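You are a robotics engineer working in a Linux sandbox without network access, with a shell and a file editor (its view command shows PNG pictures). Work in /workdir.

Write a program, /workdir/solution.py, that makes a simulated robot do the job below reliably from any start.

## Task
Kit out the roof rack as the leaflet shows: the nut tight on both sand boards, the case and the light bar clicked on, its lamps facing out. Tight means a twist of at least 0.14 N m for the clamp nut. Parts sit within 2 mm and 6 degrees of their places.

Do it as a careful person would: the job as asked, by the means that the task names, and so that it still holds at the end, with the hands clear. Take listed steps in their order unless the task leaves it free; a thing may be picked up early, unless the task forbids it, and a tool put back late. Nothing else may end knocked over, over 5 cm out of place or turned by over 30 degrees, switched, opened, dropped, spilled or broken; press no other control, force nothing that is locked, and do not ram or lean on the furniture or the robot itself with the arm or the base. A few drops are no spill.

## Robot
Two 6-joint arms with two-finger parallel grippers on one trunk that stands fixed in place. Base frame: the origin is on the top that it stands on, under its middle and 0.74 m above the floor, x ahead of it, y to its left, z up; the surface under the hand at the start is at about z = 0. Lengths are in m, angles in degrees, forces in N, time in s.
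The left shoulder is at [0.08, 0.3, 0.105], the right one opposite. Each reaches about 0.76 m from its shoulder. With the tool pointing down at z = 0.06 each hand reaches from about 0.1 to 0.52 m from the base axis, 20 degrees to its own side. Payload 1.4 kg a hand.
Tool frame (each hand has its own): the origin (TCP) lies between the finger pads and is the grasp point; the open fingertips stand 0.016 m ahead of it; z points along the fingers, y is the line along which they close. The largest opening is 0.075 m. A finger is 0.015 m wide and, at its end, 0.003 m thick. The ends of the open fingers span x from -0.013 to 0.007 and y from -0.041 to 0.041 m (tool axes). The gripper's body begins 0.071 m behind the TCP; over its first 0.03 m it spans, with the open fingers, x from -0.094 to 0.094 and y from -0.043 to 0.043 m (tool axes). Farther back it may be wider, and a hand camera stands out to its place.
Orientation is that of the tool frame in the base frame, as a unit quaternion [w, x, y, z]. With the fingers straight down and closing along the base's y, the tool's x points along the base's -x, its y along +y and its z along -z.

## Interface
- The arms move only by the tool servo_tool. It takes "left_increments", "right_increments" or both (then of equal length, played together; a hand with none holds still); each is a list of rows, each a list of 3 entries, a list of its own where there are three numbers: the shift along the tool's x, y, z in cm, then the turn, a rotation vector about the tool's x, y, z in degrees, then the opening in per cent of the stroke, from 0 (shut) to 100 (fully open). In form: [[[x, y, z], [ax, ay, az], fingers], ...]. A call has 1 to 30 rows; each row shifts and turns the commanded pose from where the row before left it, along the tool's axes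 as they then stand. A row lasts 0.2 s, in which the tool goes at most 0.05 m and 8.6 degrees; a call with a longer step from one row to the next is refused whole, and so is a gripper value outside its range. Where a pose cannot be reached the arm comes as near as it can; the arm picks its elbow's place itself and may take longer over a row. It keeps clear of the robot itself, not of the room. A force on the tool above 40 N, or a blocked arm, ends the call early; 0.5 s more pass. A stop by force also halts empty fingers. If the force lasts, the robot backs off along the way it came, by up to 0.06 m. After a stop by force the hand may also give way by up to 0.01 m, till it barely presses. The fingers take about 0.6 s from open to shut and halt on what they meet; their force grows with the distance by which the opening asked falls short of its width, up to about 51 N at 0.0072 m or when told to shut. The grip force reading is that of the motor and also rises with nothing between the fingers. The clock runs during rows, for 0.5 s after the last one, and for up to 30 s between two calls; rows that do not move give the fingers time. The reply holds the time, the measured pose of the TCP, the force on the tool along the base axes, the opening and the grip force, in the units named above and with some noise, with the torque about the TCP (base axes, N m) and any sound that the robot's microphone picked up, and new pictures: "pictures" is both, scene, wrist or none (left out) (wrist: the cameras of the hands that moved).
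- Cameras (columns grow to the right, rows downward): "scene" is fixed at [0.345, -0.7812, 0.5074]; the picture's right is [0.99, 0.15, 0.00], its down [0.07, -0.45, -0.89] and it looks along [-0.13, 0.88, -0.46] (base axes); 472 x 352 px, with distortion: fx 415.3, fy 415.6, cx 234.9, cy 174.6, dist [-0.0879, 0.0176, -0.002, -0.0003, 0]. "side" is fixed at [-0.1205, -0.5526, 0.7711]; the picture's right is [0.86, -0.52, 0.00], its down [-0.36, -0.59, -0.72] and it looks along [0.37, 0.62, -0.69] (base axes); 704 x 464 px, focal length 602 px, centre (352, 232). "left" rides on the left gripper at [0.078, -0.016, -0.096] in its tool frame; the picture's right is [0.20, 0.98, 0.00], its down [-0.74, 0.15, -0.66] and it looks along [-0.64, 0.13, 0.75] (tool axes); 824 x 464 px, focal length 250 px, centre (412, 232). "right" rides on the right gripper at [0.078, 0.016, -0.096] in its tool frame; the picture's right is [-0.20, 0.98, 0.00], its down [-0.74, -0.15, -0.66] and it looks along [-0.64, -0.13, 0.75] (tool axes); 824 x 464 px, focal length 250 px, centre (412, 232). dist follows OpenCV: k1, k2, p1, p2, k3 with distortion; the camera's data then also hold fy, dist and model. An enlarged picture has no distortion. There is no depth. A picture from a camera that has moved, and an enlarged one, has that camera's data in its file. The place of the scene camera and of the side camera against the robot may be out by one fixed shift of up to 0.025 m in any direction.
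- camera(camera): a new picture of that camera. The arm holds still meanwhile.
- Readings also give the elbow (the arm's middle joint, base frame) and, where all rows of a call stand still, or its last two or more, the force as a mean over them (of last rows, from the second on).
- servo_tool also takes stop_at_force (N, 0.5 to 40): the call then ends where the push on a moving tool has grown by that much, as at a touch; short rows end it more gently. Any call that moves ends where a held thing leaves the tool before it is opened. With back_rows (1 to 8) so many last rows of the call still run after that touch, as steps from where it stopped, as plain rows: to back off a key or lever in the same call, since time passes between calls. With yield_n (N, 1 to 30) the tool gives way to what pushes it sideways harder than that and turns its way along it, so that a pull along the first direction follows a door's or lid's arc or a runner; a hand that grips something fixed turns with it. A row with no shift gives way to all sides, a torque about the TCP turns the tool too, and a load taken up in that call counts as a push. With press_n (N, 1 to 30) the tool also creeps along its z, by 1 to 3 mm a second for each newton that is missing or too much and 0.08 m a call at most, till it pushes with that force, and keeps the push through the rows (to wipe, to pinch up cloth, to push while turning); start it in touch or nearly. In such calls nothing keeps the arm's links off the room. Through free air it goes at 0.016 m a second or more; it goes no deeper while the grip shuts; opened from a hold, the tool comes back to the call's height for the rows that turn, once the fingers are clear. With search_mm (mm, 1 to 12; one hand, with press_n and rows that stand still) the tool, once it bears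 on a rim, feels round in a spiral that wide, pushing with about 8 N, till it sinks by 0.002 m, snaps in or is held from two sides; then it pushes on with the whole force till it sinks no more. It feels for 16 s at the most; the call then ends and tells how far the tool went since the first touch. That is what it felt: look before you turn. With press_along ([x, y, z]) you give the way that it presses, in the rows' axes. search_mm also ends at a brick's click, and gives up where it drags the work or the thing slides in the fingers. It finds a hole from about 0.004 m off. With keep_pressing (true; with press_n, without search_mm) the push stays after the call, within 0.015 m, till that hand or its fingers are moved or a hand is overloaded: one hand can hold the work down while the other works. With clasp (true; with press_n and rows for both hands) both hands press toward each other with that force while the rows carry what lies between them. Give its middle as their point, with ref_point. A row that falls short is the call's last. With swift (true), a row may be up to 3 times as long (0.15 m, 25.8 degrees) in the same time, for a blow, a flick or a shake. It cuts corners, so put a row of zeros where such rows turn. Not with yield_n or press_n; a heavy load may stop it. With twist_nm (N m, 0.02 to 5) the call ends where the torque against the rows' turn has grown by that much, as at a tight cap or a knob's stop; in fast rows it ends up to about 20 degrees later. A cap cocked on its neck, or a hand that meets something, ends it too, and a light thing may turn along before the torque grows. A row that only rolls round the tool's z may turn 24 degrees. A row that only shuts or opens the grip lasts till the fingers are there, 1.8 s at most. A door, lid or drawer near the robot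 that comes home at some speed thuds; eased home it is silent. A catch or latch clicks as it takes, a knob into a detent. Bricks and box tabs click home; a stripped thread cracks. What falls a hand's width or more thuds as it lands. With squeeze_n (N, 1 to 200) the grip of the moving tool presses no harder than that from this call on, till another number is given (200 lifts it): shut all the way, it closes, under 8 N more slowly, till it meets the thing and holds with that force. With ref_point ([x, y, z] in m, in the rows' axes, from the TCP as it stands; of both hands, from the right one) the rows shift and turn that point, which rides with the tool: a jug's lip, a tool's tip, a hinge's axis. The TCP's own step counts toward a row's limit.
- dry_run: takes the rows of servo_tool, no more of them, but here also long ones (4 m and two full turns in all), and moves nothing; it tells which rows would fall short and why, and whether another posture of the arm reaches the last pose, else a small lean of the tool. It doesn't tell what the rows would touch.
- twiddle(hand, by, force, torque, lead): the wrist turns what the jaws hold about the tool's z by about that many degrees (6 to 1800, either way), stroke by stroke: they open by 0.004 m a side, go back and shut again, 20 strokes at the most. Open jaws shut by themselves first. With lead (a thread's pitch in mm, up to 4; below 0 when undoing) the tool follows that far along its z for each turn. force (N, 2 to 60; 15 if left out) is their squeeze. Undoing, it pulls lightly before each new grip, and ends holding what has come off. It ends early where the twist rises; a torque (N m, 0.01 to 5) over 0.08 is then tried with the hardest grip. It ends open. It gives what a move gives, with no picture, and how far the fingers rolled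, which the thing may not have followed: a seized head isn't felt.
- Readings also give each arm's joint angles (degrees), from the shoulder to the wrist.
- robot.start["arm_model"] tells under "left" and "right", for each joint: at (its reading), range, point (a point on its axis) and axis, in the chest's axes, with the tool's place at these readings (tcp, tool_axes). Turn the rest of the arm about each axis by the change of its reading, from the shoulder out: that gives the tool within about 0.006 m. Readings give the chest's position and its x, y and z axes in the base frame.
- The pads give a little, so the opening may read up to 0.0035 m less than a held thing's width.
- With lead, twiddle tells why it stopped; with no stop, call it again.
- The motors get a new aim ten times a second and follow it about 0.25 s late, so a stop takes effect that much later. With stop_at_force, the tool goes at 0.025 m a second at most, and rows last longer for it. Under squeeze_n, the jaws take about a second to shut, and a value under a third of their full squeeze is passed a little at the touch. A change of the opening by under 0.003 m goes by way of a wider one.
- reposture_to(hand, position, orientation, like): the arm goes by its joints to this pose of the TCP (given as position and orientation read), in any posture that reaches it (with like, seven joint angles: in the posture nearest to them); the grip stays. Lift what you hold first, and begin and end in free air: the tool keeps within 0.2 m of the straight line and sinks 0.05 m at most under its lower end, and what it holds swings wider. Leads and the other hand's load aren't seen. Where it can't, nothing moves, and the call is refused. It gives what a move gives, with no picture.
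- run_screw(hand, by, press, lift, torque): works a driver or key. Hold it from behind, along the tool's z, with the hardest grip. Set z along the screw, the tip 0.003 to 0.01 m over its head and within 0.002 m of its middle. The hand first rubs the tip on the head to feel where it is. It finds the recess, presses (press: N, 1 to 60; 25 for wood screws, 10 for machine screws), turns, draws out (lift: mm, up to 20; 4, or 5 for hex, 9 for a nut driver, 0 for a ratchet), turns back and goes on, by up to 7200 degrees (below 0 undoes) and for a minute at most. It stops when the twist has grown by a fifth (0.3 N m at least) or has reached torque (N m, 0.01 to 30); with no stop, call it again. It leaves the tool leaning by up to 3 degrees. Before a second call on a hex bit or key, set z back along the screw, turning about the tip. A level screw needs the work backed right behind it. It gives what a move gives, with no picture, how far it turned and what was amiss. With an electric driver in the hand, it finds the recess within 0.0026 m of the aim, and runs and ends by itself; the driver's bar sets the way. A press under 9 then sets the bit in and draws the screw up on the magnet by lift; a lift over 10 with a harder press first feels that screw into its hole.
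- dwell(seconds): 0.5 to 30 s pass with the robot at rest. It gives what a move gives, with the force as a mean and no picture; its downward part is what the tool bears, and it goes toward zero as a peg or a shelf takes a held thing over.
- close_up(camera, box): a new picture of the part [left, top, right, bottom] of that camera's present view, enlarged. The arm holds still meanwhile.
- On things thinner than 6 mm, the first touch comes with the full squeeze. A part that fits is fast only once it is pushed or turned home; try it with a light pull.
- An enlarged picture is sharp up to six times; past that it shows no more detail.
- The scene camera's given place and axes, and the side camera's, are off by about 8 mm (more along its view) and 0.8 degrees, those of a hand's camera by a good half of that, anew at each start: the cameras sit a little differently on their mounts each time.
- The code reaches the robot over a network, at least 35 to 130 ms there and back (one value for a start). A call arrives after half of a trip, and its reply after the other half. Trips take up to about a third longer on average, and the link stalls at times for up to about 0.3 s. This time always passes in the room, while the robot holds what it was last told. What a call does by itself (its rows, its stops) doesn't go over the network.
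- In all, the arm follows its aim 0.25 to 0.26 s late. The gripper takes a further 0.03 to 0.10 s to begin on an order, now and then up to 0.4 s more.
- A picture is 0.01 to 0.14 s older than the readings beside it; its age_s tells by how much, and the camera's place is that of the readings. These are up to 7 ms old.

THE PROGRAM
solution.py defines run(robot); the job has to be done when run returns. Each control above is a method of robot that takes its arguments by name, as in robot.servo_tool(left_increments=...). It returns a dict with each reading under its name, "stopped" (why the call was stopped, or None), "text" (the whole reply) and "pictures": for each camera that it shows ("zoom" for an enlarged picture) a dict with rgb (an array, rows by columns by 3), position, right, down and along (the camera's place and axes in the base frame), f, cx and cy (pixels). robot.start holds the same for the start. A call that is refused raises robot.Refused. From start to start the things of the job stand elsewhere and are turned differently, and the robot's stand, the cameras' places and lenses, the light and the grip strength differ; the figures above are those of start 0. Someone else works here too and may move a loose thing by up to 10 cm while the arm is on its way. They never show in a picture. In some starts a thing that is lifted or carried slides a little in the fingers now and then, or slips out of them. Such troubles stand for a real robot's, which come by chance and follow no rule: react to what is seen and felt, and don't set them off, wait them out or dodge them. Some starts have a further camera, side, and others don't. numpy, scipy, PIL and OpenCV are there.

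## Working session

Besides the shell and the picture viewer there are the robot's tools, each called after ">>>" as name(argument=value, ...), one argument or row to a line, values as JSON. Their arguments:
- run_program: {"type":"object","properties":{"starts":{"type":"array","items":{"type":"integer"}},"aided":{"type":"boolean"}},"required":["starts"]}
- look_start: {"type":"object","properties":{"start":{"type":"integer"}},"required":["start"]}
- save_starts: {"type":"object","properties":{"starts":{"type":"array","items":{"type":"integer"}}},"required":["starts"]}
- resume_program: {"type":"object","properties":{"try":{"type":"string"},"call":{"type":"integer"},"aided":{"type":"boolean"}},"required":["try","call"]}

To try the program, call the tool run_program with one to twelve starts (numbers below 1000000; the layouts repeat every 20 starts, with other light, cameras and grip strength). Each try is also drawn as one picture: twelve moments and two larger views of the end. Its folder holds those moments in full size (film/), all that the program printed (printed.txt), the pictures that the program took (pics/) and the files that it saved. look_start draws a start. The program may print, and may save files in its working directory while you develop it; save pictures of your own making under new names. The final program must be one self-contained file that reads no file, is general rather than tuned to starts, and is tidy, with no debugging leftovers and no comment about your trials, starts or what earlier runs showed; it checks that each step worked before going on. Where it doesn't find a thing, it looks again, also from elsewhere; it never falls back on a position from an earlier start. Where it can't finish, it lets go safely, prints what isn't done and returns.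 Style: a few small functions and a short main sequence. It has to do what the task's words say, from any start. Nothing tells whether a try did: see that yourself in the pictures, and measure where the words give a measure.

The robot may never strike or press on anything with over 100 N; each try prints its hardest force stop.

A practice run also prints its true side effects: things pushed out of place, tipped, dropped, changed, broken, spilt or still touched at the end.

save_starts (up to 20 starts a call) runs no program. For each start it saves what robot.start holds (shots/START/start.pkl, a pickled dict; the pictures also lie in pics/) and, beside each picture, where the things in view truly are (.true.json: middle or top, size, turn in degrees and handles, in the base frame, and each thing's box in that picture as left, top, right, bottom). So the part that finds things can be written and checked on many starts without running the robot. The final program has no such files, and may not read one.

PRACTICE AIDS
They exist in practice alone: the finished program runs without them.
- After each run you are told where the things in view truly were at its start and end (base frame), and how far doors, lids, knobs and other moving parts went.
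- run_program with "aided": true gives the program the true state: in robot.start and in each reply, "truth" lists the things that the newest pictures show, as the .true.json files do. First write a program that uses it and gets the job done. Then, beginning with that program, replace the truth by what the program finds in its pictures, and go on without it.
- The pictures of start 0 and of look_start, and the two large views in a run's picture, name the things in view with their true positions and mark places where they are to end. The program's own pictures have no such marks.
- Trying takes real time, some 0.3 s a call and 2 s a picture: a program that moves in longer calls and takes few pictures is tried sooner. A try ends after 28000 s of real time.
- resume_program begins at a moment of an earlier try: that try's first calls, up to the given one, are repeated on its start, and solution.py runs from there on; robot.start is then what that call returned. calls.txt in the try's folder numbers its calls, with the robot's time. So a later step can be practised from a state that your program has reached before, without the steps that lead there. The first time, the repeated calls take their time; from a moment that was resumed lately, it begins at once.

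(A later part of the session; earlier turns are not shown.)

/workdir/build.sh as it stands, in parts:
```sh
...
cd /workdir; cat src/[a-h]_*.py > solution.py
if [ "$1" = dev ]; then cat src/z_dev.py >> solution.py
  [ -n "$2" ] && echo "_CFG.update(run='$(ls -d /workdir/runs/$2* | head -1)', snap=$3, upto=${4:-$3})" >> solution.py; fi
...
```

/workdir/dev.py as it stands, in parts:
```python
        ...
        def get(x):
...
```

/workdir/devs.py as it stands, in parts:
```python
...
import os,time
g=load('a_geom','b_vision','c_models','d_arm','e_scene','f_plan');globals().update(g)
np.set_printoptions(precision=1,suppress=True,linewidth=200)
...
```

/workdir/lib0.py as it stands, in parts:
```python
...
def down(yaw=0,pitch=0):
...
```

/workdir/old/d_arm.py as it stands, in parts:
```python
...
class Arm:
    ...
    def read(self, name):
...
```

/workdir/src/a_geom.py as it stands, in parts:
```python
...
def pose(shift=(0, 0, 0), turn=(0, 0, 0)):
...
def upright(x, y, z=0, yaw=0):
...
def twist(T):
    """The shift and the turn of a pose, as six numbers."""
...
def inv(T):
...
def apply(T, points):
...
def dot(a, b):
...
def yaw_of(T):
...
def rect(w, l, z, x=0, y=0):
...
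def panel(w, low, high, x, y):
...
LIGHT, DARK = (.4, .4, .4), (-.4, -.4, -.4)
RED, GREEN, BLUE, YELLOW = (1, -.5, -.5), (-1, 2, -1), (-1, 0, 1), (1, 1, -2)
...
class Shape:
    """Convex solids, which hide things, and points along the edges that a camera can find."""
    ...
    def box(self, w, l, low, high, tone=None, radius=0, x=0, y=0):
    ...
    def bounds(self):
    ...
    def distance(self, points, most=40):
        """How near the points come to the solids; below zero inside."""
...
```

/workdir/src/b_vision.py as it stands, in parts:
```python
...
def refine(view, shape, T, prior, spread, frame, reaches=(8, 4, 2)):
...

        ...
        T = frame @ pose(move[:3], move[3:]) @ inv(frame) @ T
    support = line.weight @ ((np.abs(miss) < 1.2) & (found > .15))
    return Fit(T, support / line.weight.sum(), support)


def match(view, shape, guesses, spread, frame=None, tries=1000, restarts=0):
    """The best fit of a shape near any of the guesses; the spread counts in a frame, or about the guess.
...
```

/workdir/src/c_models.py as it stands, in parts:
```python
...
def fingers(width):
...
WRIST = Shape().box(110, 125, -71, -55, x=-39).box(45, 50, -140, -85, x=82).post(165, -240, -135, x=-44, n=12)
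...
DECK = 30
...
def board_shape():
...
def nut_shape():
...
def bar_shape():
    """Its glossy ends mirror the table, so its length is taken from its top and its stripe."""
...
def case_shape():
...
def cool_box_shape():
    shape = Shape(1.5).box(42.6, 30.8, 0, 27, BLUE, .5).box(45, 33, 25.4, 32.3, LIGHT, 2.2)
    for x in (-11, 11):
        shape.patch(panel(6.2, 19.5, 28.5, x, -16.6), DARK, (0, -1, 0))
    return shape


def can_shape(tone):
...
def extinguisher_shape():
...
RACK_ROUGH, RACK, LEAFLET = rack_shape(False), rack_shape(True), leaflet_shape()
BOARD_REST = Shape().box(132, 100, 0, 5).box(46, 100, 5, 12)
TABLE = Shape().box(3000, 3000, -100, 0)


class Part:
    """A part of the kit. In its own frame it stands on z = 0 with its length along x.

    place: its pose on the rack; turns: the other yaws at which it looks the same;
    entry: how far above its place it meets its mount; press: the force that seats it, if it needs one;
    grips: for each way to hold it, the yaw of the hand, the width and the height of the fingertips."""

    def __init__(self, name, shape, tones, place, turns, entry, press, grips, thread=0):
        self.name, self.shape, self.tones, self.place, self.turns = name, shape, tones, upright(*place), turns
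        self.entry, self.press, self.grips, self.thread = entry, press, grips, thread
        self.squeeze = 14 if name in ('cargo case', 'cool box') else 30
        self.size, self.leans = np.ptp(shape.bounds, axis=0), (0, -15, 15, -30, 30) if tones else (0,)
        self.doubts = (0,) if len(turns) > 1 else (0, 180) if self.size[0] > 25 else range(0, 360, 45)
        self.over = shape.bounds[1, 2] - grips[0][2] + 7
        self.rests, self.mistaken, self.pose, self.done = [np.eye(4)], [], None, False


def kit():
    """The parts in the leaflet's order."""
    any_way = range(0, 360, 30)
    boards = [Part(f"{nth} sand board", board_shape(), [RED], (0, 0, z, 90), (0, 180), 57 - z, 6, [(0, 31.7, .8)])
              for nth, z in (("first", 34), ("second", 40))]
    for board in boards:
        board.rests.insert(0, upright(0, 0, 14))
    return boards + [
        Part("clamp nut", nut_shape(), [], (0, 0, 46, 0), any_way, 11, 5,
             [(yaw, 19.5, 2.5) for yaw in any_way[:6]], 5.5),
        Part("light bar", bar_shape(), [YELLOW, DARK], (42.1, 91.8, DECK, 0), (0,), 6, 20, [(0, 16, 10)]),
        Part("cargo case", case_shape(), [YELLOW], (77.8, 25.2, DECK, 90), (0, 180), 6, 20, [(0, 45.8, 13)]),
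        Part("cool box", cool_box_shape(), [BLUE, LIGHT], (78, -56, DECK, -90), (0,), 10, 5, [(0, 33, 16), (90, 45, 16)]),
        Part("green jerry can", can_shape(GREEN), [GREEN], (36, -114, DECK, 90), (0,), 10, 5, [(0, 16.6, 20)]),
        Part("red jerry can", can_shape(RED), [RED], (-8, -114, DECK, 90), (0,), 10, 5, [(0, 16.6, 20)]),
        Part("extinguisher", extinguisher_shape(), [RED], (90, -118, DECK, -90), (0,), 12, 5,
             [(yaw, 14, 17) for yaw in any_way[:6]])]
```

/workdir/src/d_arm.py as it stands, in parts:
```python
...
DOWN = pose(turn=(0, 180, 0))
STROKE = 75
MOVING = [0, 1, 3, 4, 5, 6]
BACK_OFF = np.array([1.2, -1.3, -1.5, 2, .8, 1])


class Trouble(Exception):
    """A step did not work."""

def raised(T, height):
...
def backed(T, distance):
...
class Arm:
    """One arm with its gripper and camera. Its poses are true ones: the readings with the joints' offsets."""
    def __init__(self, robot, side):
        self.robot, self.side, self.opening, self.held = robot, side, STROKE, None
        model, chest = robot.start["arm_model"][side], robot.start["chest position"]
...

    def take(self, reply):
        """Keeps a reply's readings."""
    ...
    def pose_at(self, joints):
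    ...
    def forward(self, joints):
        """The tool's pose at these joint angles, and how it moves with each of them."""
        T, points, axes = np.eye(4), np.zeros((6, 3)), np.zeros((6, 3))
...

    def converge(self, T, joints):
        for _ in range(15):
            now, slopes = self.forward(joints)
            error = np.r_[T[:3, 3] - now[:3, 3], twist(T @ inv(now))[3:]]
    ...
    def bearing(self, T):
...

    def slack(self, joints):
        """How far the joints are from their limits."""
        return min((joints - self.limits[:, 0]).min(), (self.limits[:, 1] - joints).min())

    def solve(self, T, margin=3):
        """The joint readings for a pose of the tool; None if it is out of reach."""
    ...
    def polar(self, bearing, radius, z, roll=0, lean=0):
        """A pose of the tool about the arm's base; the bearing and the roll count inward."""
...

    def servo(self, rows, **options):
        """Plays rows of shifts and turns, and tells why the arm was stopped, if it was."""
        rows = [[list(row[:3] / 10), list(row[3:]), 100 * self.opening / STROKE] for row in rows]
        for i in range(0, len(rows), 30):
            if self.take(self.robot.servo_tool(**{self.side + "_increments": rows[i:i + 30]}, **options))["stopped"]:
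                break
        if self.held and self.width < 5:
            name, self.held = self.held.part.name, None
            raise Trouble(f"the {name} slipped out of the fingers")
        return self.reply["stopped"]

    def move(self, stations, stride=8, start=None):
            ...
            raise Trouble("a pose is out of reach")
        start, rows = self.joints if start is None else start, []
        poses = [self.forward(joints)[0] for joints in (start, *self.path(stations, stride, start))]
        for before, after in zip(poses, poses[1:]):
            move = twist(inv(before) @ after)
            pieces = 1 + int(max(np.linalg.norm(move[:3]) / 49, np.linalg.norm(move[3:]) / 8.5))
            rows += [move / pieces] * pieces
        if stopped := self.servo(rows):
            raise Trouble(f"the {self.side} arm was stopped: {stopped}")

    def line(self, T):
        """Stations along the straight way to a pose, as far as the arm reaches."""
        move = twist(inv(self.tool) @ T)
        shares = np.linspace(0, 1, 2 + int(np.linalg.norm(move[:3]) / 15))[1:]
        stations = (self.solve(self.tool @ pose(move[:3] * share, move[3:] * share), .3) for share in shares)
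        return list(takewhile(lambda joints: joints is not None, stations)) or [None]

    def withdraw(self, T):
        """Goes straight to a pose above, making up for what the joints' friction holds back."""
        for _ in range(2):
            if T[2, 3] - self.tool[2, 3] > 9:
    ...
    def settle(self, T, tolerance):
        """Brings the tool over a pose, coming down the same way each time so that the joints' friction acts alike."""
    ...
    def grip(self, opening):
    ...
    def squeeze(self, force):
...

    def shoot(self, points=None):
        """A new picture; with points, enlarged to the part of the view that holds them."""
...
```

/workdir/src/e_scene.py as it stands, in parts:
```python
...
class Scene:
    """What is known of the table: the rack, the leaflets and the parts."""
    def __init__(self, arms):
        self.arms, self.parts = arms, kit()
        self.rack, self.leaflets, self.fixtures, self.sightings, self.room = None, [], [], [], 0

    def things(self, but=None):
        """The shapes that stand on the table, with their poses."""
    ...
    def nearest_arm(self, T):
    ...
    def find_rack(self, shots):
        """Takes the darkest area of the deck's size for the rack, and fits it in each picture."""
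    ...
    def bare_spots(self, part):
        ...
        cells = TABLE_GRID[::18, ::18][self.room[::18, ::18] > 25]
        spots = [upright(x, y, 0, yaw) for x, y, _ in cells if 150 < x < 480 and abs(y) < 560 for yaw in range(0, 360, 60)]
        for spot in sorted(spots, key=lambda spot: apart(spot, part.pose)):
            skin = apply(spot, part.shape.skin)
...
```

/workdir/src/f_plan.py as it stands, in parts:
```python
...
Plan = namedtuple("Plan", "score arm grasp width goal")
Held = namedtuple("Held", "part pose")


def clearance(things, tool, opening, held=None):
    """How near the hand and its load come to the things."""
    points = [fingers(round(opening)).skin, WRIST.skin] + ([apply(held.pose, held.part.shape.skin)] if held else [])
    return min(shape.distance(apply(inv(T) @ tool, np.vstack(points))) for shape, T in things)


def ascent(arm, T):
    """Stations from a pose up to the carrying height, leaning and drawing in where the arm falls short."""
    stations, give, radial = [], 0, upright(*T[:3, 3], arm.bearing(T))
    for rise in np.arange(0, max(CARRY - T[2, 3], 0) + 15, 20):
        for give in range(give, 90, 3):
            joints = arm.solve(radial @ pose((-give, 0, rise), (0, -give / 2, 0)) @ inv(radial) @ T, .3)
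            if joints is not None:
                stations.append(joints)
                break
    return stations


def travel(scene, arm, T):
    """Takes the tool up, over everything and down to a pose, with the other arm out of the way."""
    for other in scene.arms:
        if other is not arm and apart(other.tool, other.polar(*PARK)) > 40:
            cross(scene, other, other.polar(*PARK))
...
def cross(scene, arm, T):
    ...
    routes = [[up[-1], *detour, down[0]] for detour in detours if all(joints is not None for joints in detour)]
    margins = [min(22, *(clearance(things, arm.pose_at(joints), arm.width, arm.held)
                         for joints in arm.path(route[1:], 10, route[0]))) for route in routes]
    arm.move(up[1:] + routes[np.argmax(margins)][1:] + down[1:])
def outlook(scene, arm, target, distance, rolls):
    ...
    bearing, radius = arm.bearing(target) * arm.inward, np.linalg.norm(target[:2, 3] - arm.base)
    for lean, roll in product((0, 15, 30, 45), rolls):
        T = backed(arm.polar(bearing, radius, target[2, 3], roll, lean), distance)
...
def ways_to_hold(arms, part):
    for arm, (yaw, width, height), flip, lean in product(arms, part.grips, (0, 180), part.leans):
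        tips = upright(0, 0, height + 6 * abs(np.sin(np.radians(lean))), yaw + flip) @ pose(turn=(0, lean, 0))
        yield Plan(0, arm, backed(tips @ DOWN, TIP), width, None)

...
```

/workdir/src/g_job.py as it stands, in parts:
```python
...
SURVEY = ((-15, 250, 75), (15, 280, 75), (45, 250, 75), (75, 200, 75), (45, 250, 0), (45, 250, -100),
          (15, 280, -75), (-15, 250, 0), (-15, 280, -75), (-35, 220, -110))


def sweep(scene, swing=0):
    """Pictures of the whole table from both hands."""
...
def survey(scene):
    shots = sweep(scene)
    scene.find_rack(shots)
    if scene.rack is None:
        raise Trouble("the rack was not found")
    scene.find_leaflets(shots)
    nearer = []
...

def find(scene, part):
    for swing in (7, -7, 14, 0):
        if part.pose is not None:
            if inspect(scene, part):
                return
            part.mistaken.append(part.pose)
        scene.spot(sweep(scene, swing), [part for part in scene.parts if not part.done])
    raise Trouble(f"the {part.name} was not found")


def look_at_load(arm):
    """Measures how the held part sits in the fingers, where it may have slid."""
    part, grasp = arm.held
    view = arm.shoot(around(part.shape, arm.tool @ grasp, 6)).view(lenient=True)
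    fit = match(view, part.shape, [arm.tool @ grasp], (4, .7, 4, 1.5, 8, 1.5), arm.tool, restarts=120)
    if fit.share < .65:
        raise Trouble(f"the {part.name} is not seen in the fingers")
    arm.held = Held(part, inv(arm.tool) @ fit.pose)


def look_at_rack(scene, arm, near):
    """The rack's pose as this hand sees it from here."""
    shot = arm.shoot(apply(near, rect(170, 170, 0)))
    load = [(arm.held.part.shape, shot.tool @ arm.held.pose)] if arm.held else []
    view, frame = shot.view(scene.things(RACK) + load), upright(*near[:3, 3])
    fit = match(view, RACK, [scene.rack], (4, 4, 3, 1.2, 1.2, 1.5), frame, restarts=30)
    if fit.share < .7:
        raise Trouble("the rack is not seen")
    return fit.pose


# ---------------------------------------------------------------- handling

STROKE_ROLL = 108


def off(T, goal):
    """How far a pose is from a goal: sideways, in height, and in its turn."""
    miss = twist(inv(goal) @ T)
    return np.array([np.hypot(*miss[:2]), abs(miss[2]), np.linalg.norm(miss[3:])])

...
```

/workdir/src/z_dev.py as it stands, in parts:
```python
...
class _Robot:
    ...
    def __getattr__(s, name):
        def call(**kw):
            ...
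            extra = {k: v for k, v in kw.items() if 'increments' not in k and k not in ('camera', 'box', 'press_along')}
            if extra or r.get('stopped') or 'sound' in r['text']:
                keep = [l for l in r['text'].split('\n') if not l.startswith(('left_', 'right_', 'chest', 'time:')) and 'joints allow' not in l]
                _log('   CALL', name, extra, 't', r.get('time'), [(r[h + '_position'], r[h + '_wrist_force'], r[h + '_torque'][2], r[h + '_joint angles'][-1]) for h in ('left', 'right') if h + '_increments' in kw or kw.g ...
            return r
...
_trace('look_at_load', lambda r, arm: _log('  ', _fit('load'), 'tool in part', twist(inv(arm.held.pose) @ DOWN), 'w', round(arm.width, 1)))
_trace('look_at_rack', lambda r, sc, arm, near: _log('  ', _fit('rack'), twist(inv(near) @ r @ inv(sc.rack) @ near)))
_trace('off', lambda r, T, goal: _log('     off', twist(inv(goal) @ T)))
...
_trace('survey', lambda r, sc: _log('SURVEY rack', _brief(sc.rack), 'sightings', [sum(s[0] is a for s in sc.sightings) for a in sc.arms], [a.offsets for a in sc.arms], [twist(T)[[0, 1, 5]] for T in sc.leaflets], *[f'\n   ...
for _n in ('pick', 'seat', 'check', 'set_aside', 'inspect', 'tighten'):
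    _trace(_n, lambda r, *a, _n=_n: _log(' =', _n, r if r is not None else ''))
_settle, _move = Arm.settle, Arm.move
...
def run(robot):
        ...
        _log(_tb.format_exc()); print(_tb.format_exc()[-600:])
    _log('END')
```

```bash
cd /workdir && cp -r src old/src_v1 && python3 - <<'EOF'
def sub(p,*pairs):
    s=open(p).read()
    for a,b in pairs:
        assert a in s,(p,a)
        s=s.replace(a,b)
    open(p,'w').write(s)
sub('src/b_vision.py',
 ("(np.abs(miss) < 1.2) & (found > .15)","(np.abs(miss) < np.maximum(1.2, line.gain / 4)) & (found > .15)"))
s=open('src/c_models.py').read()
sub('src/c_models.py',
 ("box(42.6, 30.8, 0, 27, BLUE, .5).box(45, 33, 25.4, 32.3, LIGHT, 2.2)","box(43.7, 31.3, .2, 27, BLUE, 1.8).box(45, 33, 25.4, 32.3, LIGHT, 2)"),
 ("panel(6.2, 19.5, 28.5, x, -16.6)","panel(5.9, 20.1, 28.4, x, -16.7)"),
 ("BOARD_REST = Shape().box(132, 100, 0, 5).box(46, 100, 5, 12)\nTABLE = Shape().box(3000, 3000, -100, 0)\n",""),
 (s[s.index("class Part:"):],'''class Part:
    """A part of the kit. In its own frame it stands on z = 0 with its length along x.

    place: its pose on the rack; turns: the yaws at which it looks the same; entry: how far above its place it
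    meets its mount; grips: for each way to hold it, the yaw of the hand, the width and the height of the fingertips;
    squeeze: the force to hold it with; thread: how far above its place it rests before it is screwed down."""

    def __init__(self, name, shape, tones, place, turns, entry, grips, squeeze=30, clicks=False, thread=0):
        self.name, self.shape, self.tones, self.place, self.turns = name, shape, tones, upright(*place), turns
        self.entry, self.grips, self.squeeze, self.clicks, self.thread = entry, grips, squeeze, clicks, thread
        self.size, self.leans = np.ptp(shape.bounds, axis=0), (0,) if thread else range(-45, 46, 15)
        self.doubts = (0,) if len(turns) > 1 else (0, 180) if self.size[0] > 25 else range(0, 360, 45)
        self.over = shape.bounds[1, 2] - grips[0][2] + 7
        self.rests, self.mistaken, self.pose, self.done = [np.eye(4)], [], None, False

    @property
    def places(self):
        return [self.place @ upright(0, 0, 0, turn) for turn in self.turns]


def kit():
    """The parts in the leaflet's order."""
    any_way, can_grips = range(0, 360, 30), [(0, 16.6, 20), (90, 34.3, 20)]
    boards = [Part(f"{nth} sand board", board_shape(), [RED], (0, 0, z, 90), (0, 180), 57 - z, [(0, 31.7, 1.5)])
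              for nth, z in (("first", 34), ("second", 40))]
    for board in boards:
        board.rests.insert(0, upright(0, 0, 14))
    return boards + [
        Part("clamp nut", nut_shape(), [], (0, 0, 46, 0), any_way, 11,
             [(yaw, 19.5, 3) for yaw in any_way[:6]], thread=5.5),
        Part("light bar", bar_shape(), [YELLOW, DARK], (42.1, 91.9, DECK, 0), (0,), 5, [(0, 16, 9)], clicks=True),
        Part("cargo case", case_shape(), [YELLOW], (77.8, 25.2, DECK, 90), (0, 180), 5, [(0, 45.8, 13)], 14, True),
        Part("cool box", cool_box_shape(), [BLUE, LIGHT], (78, -56, DECK, -90), (0,), 10,
             [(0, 33, 16), (90, 45, 16)], 14),
        Part("green jerry can", can_shape(GREEN), [GREEN], (36, -114, DECK, 90), (0,), 10, can_grips, 20),
        Part("red jerry can", can_shape(RED), [RED], (-8, -114, DECK, 90), (0,), 10, can_grips, 20),
        Part("extinguisher", extinguisher_shape(), [RED], (90, -118, DECK, -90), (0,), 12,
             [(yaw, 14, 18) for yaw in any_way[:6]], 20)]
'''))
sub('src/d_arm.py',
 ("BACK_OFF = np.array([1.2, -1.3, -1.5, 2, .8, 1])\n","""BACK_OFF = np.array([1.2, -1.3, -1.5, 2, .8, 1])
HAND_BALLS = np.array([(83, 19, -143, 20), (-32, 0, -103, 71), (-36, 0, -186, 71), (0, 41, -35, 18), (0, -41, -35, 18),
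                       (-89, 52, -61, 14), (-89, -52, -61, 14)])
Held = namedtuple("Held", "part pose width origin")
"""),
 ("self.robot, self.side, self.opening, self.held = robot, side, STROKE, None","self.robot, self.side, self.opening, self.held, self.caution = robot, side, STROKE, None, 5"),
 ('''"""The tool's pose at these joint angles, and how it moves with each of them."""''','''"""The tool's pose at these joint angles, how it moves with each of them, and where the joints are."""'''),
 ("axes].T\n","axes].T, points\n"),
 ("now, slopes = self.forward(joints)","now, slopes, _ = self.forward(joints)"),
 ('''    def slack(self, joints):
        """How far the joints are from their limits."""
        return min((joints - self.limits[:, 0]).min(), (self.limits[:, 1] - joints).min())
''','''    def room(self, joints):
        """How far the hand keeps from the arm's base, its upper arm, the trunk and the trunk's pole."""
        tool, _, points = self.forward(joints)
        starts = np.array([(*self.base, 0), points[1], (0, 0, 0), (0, 0, 90)])
        ways = np.array([(0, 0, 56), points[2] - points[1], (0, 0, 47), (-117, 0, 410)])
        balls = apply(tool, HAND_BALLS[:, :3] * (1, self.inward, 1))[:, None] - starts
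        balls -= ways * np.clip(dot(balls, ways) / dot(ways, ways), 0, 1)[..., None]
        return (np.linalg.norm(balls, axis=2) - HAND_BALLS[:, 3:] - (68, 46, 60, 19)).min() - self.caution

    def slack(self, joints):
        """How far the joints are from their limits, or from bringing the hand too near the robot."""
        return min(*joints - self.limits[:, 0], *self.limits[:, 1] - joints, self.room(joints) / 2)
'''),
 ('''    def servo(self, rows, **options):
        """Plays rows of shifts and turns, and tells why the arm was stopped, if it was."""
        rows = [[list(row[:3] / 10), list(row[3:]), 100 * self.opening / STROKE] for row in rows]
        for i in range(0, len(rows), 30):
            if self.take(self.robot.servo_tool(**{self.side + "_increments": rows[i:i + 30]}, **options))["stopped"]:
                break
        if self.held and self.width < 5:
            name, self.held = self.held.part.name, None
            raise Trouble(f"the {name} slipped out of the fingers")
        return self.reply["stopped"]
''','''    def increments(self, rows):
        return {self.side + "_increments": [[list(row[:3] / 10), list(row[3:]), 100 * self.opening / STROKE]
                                            for row in rows]}

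    def servo(self, rows, **options):
        """Plays rows of shifts and turns, and tells why the arm was stopped, if it was."""
        for i in range(0, len(rows), 30):
            stopped = self.take(self.robot.servo_tool(**self.increments(rows[i:i + 30]), **options))["stopped"]
            if self.held and self.width < self.held.width - 5:
                part, T, self.held = self.held.part, self.tool @ self.held.pose, None
                part.pose = upright(*T[:2, 3], 0, yaw_of(T))
                raise Trouble(f"the {part.name} slipped out of the fingers")
            if stopped or "robot's body" in self.reply["text"]:
                return stopped or "it would meet the robot"
        return None
'''),
 ('''        start, rows = self.joints if start is None else start, []
        poses = [self.forward(joints)[0] for joints in (start, *self.path(stations, stride, start))]
        for before, after in zip(poses, poses[1:]):
            move = twist(inv(before) @ after)
            pieces = 1 + int(max(np.linalg.norm(move[:3]) / 49, np.linalg.norm(move[3:]) / 8.5))
            rows += [move / pieces] * pieces
        if stopped := self.servo(rows):
            raise Trouble(f"the {self.side} arm was stopped: {stopped}")
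''','''        start, rows = self.joints if start is None else start, []
        path = [start, *self.path(stations, stride, start)]
        if stride > 5 and min(map(self.room, path)) < 20:
            self.try_out(path[:-1:1 + len(path) // 29] + path[-1:])
        for move in self.steps(path):
            pieces = 1 + int(max(np.linalg.norm(move[:3]) / 49, np.linalg.norm(move[3:]) / 8.5))
            rows += [move / pieces] * pieces
        if stopped := self.servo(rows):
            raise Trouble(f"the {self.side} arm was stopped: {stopped}")

    def steps(self, path):
        poses = [self.forward(joints)[0] for joints in path]
        return [twist(inv(before) @ after) for before, after in zip(poses, poses[1:])]

    def try_out(self, path):
        if "robot's body" in self.robot.dry_run(**self.increments(self.steps(path)))["text"]:
            self.caution += 4
            raise Trouble(f"the {self.side} hand would meet the robot")
'''),
 ('''    def shoot(self''','''    def press(self, force, rows):
        """Presses straight down, and tells whether something clicked."""
        self.servo([np.zeros(6)] * rows, press_n=force, press_along=list(-self.tool[2, :3]))
        return any(sound in self.reply["text"] for sound in ("snap", "click"))

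    def shoot(self'''))
sub('src/e_scene.py',
 ("self.rack, self.leaflets, self.fixtures, self.sightings, self.room = None, [], [], [], 0","self.rack, self.leaflets, self.sightings, self.room = None, [], [], 0"),
 ("if 150 < x < 480 and abs(y) < 560 for yaw in range(0, 360, 60)]","for yaw in range(0, 360, 60)\n                 if 150 < x < 480 and abs(y) < 560 and all(np.hypot(*arm.base - (x, y)) > 190 for arm in self.arms)]"))
s=open('src/f_plan.py').read()
sub('src/f_plan.py',
 ('Held = namedtuple("Held", "part pose")\n','GIVES = sorted(product(range(-24, 25, 6), range(0, 13, 2)), key=lambda give: abs(give[0] + 1) + 2 * give[1])\n'),
 (s[s.index("    points = [fingers(round"):s.index("def travel")],'''    points = [fingers(round(opening)).skin, WRIST.skin] + ([apply(held.pose, held.part.shape.skin)] if held else [])
    points = apply(tool, np.vstack(points))
    table = (points[:, 2] + 5 - np.linalg.norm(points - tool[:3, 3], axis=1) / 10).min()
    return min(table, *(shape.distance(apply(inv(T), points)) for shape, T in things))


def ascent(arm, T):
    """Stations from a pose up to the carrying height, leaning and drawing in or out where the arm must."""
    stations, given, radial = [], np.zeros(2), upright(*T[:3, 3], arm.bearing(T))
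    for rise in np.arange(0, max(CARRY - T[2, 3], 0) + 15, 20):
        for shift, lean in given + GIVES:
            joints = arm.solve(radial @ pose((shift, 0, rise), (0, -lean, 0)) @ inv(radial) @ T, .3)
            if joints is not None:
                stations.append(joints)
                given = np.array([shift, lean])
                break
    return stations


'''),
 ('''    margins = [min(22, *(clearance(things, arm.pose_at(joints), arm.width, arm.held)
''','''    margins = [min(22, *(min(clearance(things, arm.pose_at(joints), arm.width, arm.held), arm.room(joints) + 10)
'''),
 ("product((0, 15, 30, 45), rolls)","product((0, 15, -15, 30, -30, 45), rolls)"),
 ('''        tips = upright(0, 0, height + 6 * abs(np.sin(np.radians(lean))), yaw + flip) @ pose(turn=(0, lean, 0))
        yield Plan(0, arm, backed(tips @ DOWN, TIP), width, None)''','''        pads = upright(0, 0, height + 5 + 4 * abs(np.sin(np.radians(lean))), yaw + flip) @ pose(turn=(0, lean, 0))
        yield Plan(-yaw / 90 * (len(part.grips) == 2), arm, backed(pads @ DOWN, TIP - 5), width, None)'''))
s=open('src/g_job.py').read()
i=s.index("def find(scene");head=s[:i]
head=head.replace('''    shots = sweep(scene)
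    scene.find_rack(shots)
    if scene.rack is None:
        raise Trouble("the rack was not found")
''','''    """Finds the rack, the leaflets and the parts, and learns the joints' offsets from the rack."""
    shots = []
    for swing in SWINGS:
        shots += sweep(scene, swing)
        scene.find_rack(shots)
        if scene.rack is not None:
            break
    else:
        raise Trouble("the rack was not found")
''').replace("def sweep(scene, swing=0)","def sweep(scene, swing)").replace("(-35, 220, -110))\n","(-35, 220, -110))\nSWINGS = 0, 7, -7, 14\n")
open('src/g_job.py','w').write(head+'''def find(scene, part):
    part.mistaken = []
    for swing in SWINGS[1:]:
        if part.pose is not None:
            if inspect(scene, part):
                return
            part.mistaken.append(part.pose)
        scene.spot(sweep(scene, swing), [other for other in scene.parts if other is part or other.pose is None])
    if part.pose is None or not inspect(scene, part):
        raise Trouble(f"the {part.name} was not found")


def look_at_load(arm):
    """Measures how the held part sits in the fingers, where it may have slid; tells whether it is seen."""
    shape, expected = arm.held.part.shape, arm.tool @ arm.held.pose
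    view = arm.shoot(around(shape, expected, 6)).view(lenient=True)
    fit = match(view, shape, [expected], (4, .7, 4, 1.5, 8, 1.5), arm.tool, restarts=120)
    if fit.share > .65:
        arm.held = arm.held._replace(pose=inv(arm.tool) @ fit.pose)
    return fit.share > .65


def look_at_place(scene, arm, place):
    """Where a place on the rack lies, as this hand sees it from here."""
    near = scene.rack @ place
    load = [(arm.held.part.shape, arm.tool @ arm.held.pose)] if arm.held else []
    for size in (170, 400):
        view = arm.shoot(apply(near, rect(size, size, 0))).view(scene.things(RACK) + load)
        fit = match(view, RACK, [scene.rack], (4, 4, 3, 1.2, 1.2, 1.5), upright(*near[:3, 3]), restarts=30)
        if fit.share > .72:
            return fit.pose @ place
    raise Trouble("the rack is not seen")


def look_at_both(scene, arm, place):
    if not look_at_load(arm):
        raise Trouble(f"the {arm.held.part.name} is not seen in the fingers")
    return look_at_place(scene, arm, place)


# ---------------------------------------------------------------- handling

STROKE_ROLL = 108


def off(T, goal):
    """How far a pose is from a goal: sideways, in height, and in its turn."""
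    miss = twist(inv(goal) @ T)
    return np.array([np.hypot(*miss[:2]), abs(miss[2]), np.linalg.norm(miss[3:])])


def pick(scene, part, plan):
    arm = plan.arm
    arm.opening = min(plan.width + WIDE, STROKE)
    travel(scene, arm, backed(part.pose @ plan.grasp, part.over + 8))
    for spread in (6, 2, 2):
        if not measure(scene, arm, part, spread):
            raise Trouble(f"the {part.name} is no longer there")
        aim = backed(upright(*part.pose[:3, 3], yaw_of(part.pose)) @ plan.grasp, part.over)
        if (off(arm.tool, aim) < (1.5, 3, 2)).all():
            break
        arm.settle(aim, 1.2)
    arm.move(arm.line(backed(aim, -part.over)), 2, arm.solve(backed(aim, (inv(arm.tool) @ aim)[2, 3]), 0))
    arm.squeeze(part.squeeze)
    if abs(arm.width - plan.width) > 4.5:
        arm.grip(plan.width + WIDE)
        arm.withdraw(backed(arm.tool, part.over + 8))
        raise Trouble(f"the fingers missed the {part.name}")
    arm.held, part.pose = Held(part, inv(plan.grasp), arm.width, part.pose), None
    arm.move(arm.line(backed(arm.tool, part.over + 8)), 3)
    look_at_load(arm)


def let_go(scene, arm):
    """Eases the push, opens the fingers as far as there is room, and takes the hand up."""
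    arm.press(1, 4)
    held, arm.held, things = arm.held, None, scene.things()
    openings = [min(arm.width + gap, STROKE) for gap in (WIDE, 18, 14, NARROW + 2)]
    held.part.pose = arm.tool @ held.pose
    arm.grip(next((width for width in openings if clearance(things, arm.tool, width) > 2.5), openings[-1]))
    arm.withdraw(raised(arm.tool, held.part.over + 12))


def set_aside(scene, arm, goal):
    travel(scene, arm, raised(goal @ inv(arm.held.pose), 25))
    look_at_load(arm)
    arm.settle(raised(goal @ inv(arm.held.pose), 7), 2)
    arm.press(3, 10)
    let_go(scene, arm)


def align(scene, arm, place):
    """Brings the held part just above the mount of a place."""
    for _ in range(4):
        above = look_at_both(scene, arm, place) @ upright(0, 0, arm.held.part.entry + 4)
        before = off(arm.tool @ arm.held.pose, above)
        if (before > (.9, 3, 1.5)).any():
            arm.settle(above @ inv(arm.held.pose), .8)
        if (before < (3, 6, 3)).all() and (off(arm.tool @ arm.held.pose, above) < (1, 4, 1.5)).all():
            break


def seat(scene, arm, place):
    """Lowers the held part onto its mount; where it misses, lifts it and aims against the miss."""
    part, aim = arm.held.part, place
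    travel(scene, arm, raised(scene.rack @ place @ inv(arm.held.pose), part.entry + 14))
    for _ in range(6):
        align(scene, arm, aim)
        clicked = False
        for force in (5, 10, 16):
            clicked |= arm.press(force, 12)
            x, y, z = (inv(look_at_both(scene, arm, place)) @ arm.tool @ arm.held.pose)[:3, 3]
            if z - part.thread < 3.5 and (clicked or not part.clicks):
                return
            if np.hypot(x, y) > 1.6:
                break
        aim = aim @ upright(*np.clip((-x / 2, -y / 2), -1, 1))
        arm.press(1, 4)
        arm.withdraw(raised(arm.tool, part.entry + 16 - z))
    raise Trouble(f"the {part.name} does not go onto its mount")


def tighten(scene, nut):
    """Runs the nut down in strokes of the wrist, until it stays at the foot of the stud and resists or slips."""
    arm, firm, low = scene.nearest_arm(nut.pose), 0, 0
    hand = upright(0, 0, nut.grips[0][2] + TIP, arm.bearing(nut.pose) + STROKE_ROLL - yaw_of(nut.pose)) @ DOWN
    arm.opening = 55
    travel(scene, arm, raised(nut.pose @ hand, 22))
    foot = look_at_place(scene, arm, nut.place)[2, 3]
    for _ in range(30):
        if not measure(scene, arm, nut, 2):
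            raise Trouble("the clamp nut is not on its stud")
        nut.pose = upright(*nut.pose[:3, 3], yaw_of(nut.pose))
        arm.settle(nut.pose @ hand, 1.5)
        arm.squeeze(48)
        stopped = arm.servo([np.r_[0, 0, 0, 0, 0, 2 * STROKE_ROLL / 15]] * 15, press_n=3, twist_nm=.35)
        low = low + 1 if nut.pose[2, 3] < foot + 1.5 else 0
        firm = firm + 1 if low and (stopped or arm.reply[arm.side + "_torque"][2] > .22) else 0
        arm.grip(55)
        arm.withdraw(raised(arm.tool, 26))
        if firm == 3 or low == 8:
            return
        arm.move([arm.solve(raised(nut.pose @ hand, 26))])
    raise Trouble("the clamp nut does not get tight")


def check(scene, arm, part, place):
    goal = part.pose = look_at_place(scene, arm, place)
    if not measure(scene, arm, part, 2) or (off(part.pose, goal) > (2.5, 2.5, 6)).any():
        raise Trouble(f"the {part.name} does not sit in its place")
    part.pose, part.done = scene.rack @ place, True


def mount(scene, part):
    """Takes a part to its place, or to a bare spot from which it can be taken there."""
    find(scene, part)
    place = min(part.places, key=lambda place: off(part.pose, scene.rack @ place).sum())
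    if not (part.thread and (off(part.pose, scene.rack @ place) < (5, part.thread + 3, 20)).all()):
        plan = plan_move(scene, part, [scene.rack @ place for place in part.places])
        if plan.arm is None:
            raise Trouble(f"the {part.name} is out of reach")
        pick(scene, part, plan)
        if plan.goal[2, 3] < DECK / 2:
            return set_aside(scene, plan.arm, plan.goal)
        arm, place = plan.arm, inv(scene.rack) @ plan.goal
        seat(scene, arm, place)
        let_go(scene, arm)
    if part.thread:
        tighten(scene, part)
        arm = scene.nearest_arm(part.pose)
    check(scene, arm, part, place)


def put_back(scene):
    """Frees the hands: a load goes back to where it was taken from, or else down where it is."""
    for arm in scene.arms:
        if arm.held and not attempt(set_aside, scene, arm, arm.held.origin) and arm.held:
            arm.press(3, 30)
            let_go(scene, arm)


def attempt(step, scene, *arguments):
    try:
        step(scene, *arguments)
        return True
    except (Trouble, scene.arms[0].robot.Refused) as trouble:
        print(trouble)
        return False


def run(robot):
    scene = Scene([Arm(robot, "right"), Arm(robot, "left")])
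    if any(attempt(survey, scene) for _ in range(2)):
        for part in scene.parts:
            for _ in range(7):
                if not part.done and not attempt(mount, scene, part):
                    attempt(put_back, scene)
            if not part.done:
                break
    for arm in scene.arms:
        attempt(cross, scene, arm, arm.polar(*PARK))
    undone = [part.name for part in scene.parts if not part.done]
    print("Not done: " + ", ".join(undone) if undone else "The rack is kitted out.")
''')
sub('src/z_dev.py',
 ("_trace('look_at_rack', lambda r, sc, arm, near: _log('  ', _fit('rack'), twist(inv(near) @ r @ inv(sc.rack) @ near)))",
  "_trace('look_at_place', lambda r, sc, arm, place: _log('  ', _fit('rack'), twist(inv(sc.rack @ place) @ r), *(['LOAD AT', twist(inv(r) @ arm.tool @ arm.held.pose)] if arm.held else [])))"),
 ("if extra or r.get('stopped') or 'sound' in r['text']:","if extra or r.get('stopped') or 'heard' in r['text'] or 'reach' in r['text']:"),
 ("for h in ('left', 'right') if h + '_increments' in kw or kw.get('hand') == h]","for h in ('left', 'right') if h + '_increments' in kw and name != 'dry_run']"),
 ("for _n in ('pick',","for _n in ('find', 'put_back', 'let_go', 'travel', 'pick',"),
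 ("_log(' =', _n, r if r is not None else ''))","_n in ('travel', 'let_go', 'find') or _log(' =', _n, r if r is not None else ''))"),
 ("    _log('END')","    _log('END', _DEV.get('reply', {}).get('time'))"))
EOF
sed -i "s/g=load('a_geom','b_vision','c_models','d_arm','e_scene','f_plan')/g=load('a_geom','b_vision','c_models','d_arm','e_scene','f_plan','g_job')/" devs.py
cat > t27.py <<'EOF'
from devs import *
import sys
cal=pickle.load(open('cal9.pkl','rb'))
NAME={'first':'sand board','second':'sand board','clamp':'clamp nut','light':'light bar','cargo':'model cargo case','cool':'model cool box','green':'model jerry can','red':'model jerry can','extinguisher':'model extinguisher'}
for s in range(20): 
    pass
print({k:twist(v[0])[[0,1,5]] for k,v in cal.items()})
EOF
python3 t27.py; python3 t15.py 21 22 28 | head -60; ls shots/0 shots/0/pics
```

```text
{21: array([290. , -68.3,  -2.4]), 22: array([199.1,  29.5,  -1.8]), 25: array([ 289.3, -265.5,    0.1]), 26: array([303.3,  31.9,  -0.9]), 28: array([294.7, -69.2,  -0.8]), 32: array([283.8, 130.4,  -1. ]), 37: array([282.8,  84.9,   1.7]), 39: array([ 301. , -165. ,    0.4])}
21 [290.  -68.3  -2.4]
   cargo cas [458. -79.  71.]  18.5 right 15 0.3
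   cool box  [ 168. -294.  161.] stop[ 230. -444.   60.] 11.7 right 30 10.3
22 [199.1  29.5  -1.8]
   clamp nut [117. 151.  61.]  17.0 left 0 2.1
   cool box  [ 176. -214.   94.]  18.8 right 15 0.6
28 [294.7 -69.2  -0.8]
   clamp nut [130. -44.  12.]  18.4 right 0 1.6
   cargo cas [ 130. -198.   -4.] stop[ 158. -120.    0.] 12.6 right 15 7.3
   red jerry [ 145. -270.   95.]  -inf None None 0.3
shots/0:
pics
start.pkl

shots/0/pics:
000_left.json
000_left.png
000_left.true.json
000_right.json
000_right.png
000_right.true.json
000_scene.json
000_scene.png
000_scene.true.json
000_side.json
000_side.png
000_side.true.json
```

```bash
cd /workdir; ls; wc -l src/*.py; cat build.sh
```

```text
__pycache__
ba0.py
bench.py
build.sh
cal9.pkl
cal_finger.py
cal_parts.py
cal_parts2.py
cal_rack.py
cal_rack2.py
calls.py
dev.py
devs.py
dry2.pkl
kin.py
lg.py
lib0.py
mont.py
o1.txt
o2.txt
old
pics
rackcal.pkl
rackcal2.pkl
rackcal3.pkl
rackfits.pkl
replay.py
runs
shots
show.sh
solution.py
src
start0
t1.py
t10.py
t11.py
t12.py
t13.py
t14.py
t15.py
t16.py
t17.py
t18.py
t19.py
t2.py
t20.py
t21.py
t22.py
t23.py
t24.py
t25.py
t26.py
t27.py
t3.py
t4.py
t5.py
t6.py
t7.py
t8.py
t9.py
tab.py
x_click.py
x_survey.py
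  172 src/a_geom.py
  203 src/b_vision.py
  152 src/c_models.py
  223 src/d_arm.py
  110 src/e_scene.py
  102 src/f_plan.py
  276 src/g_job.py
  148 src/z_dev.py
 1386 total
#!/bin/bash
# build.sh [dev [run snap [upto]]]: concatenates the sources into solution.py
cd /workdir; cat src/[a-h]_*.py > solution.py
if [ "$1" = dev ]; then cat src/z_dev.py >> solution.py
  [ -n "$2" ] && echo "_CFG.update(run='$(ls -d /workdir/runs/$2* | head -1)', snap=$3, upto=${4:-$3})" >> solution.py; fi
python3 -c "import ast;ast.parse(open('/workdir/solution.py').read())"; wc -l solution.py
```

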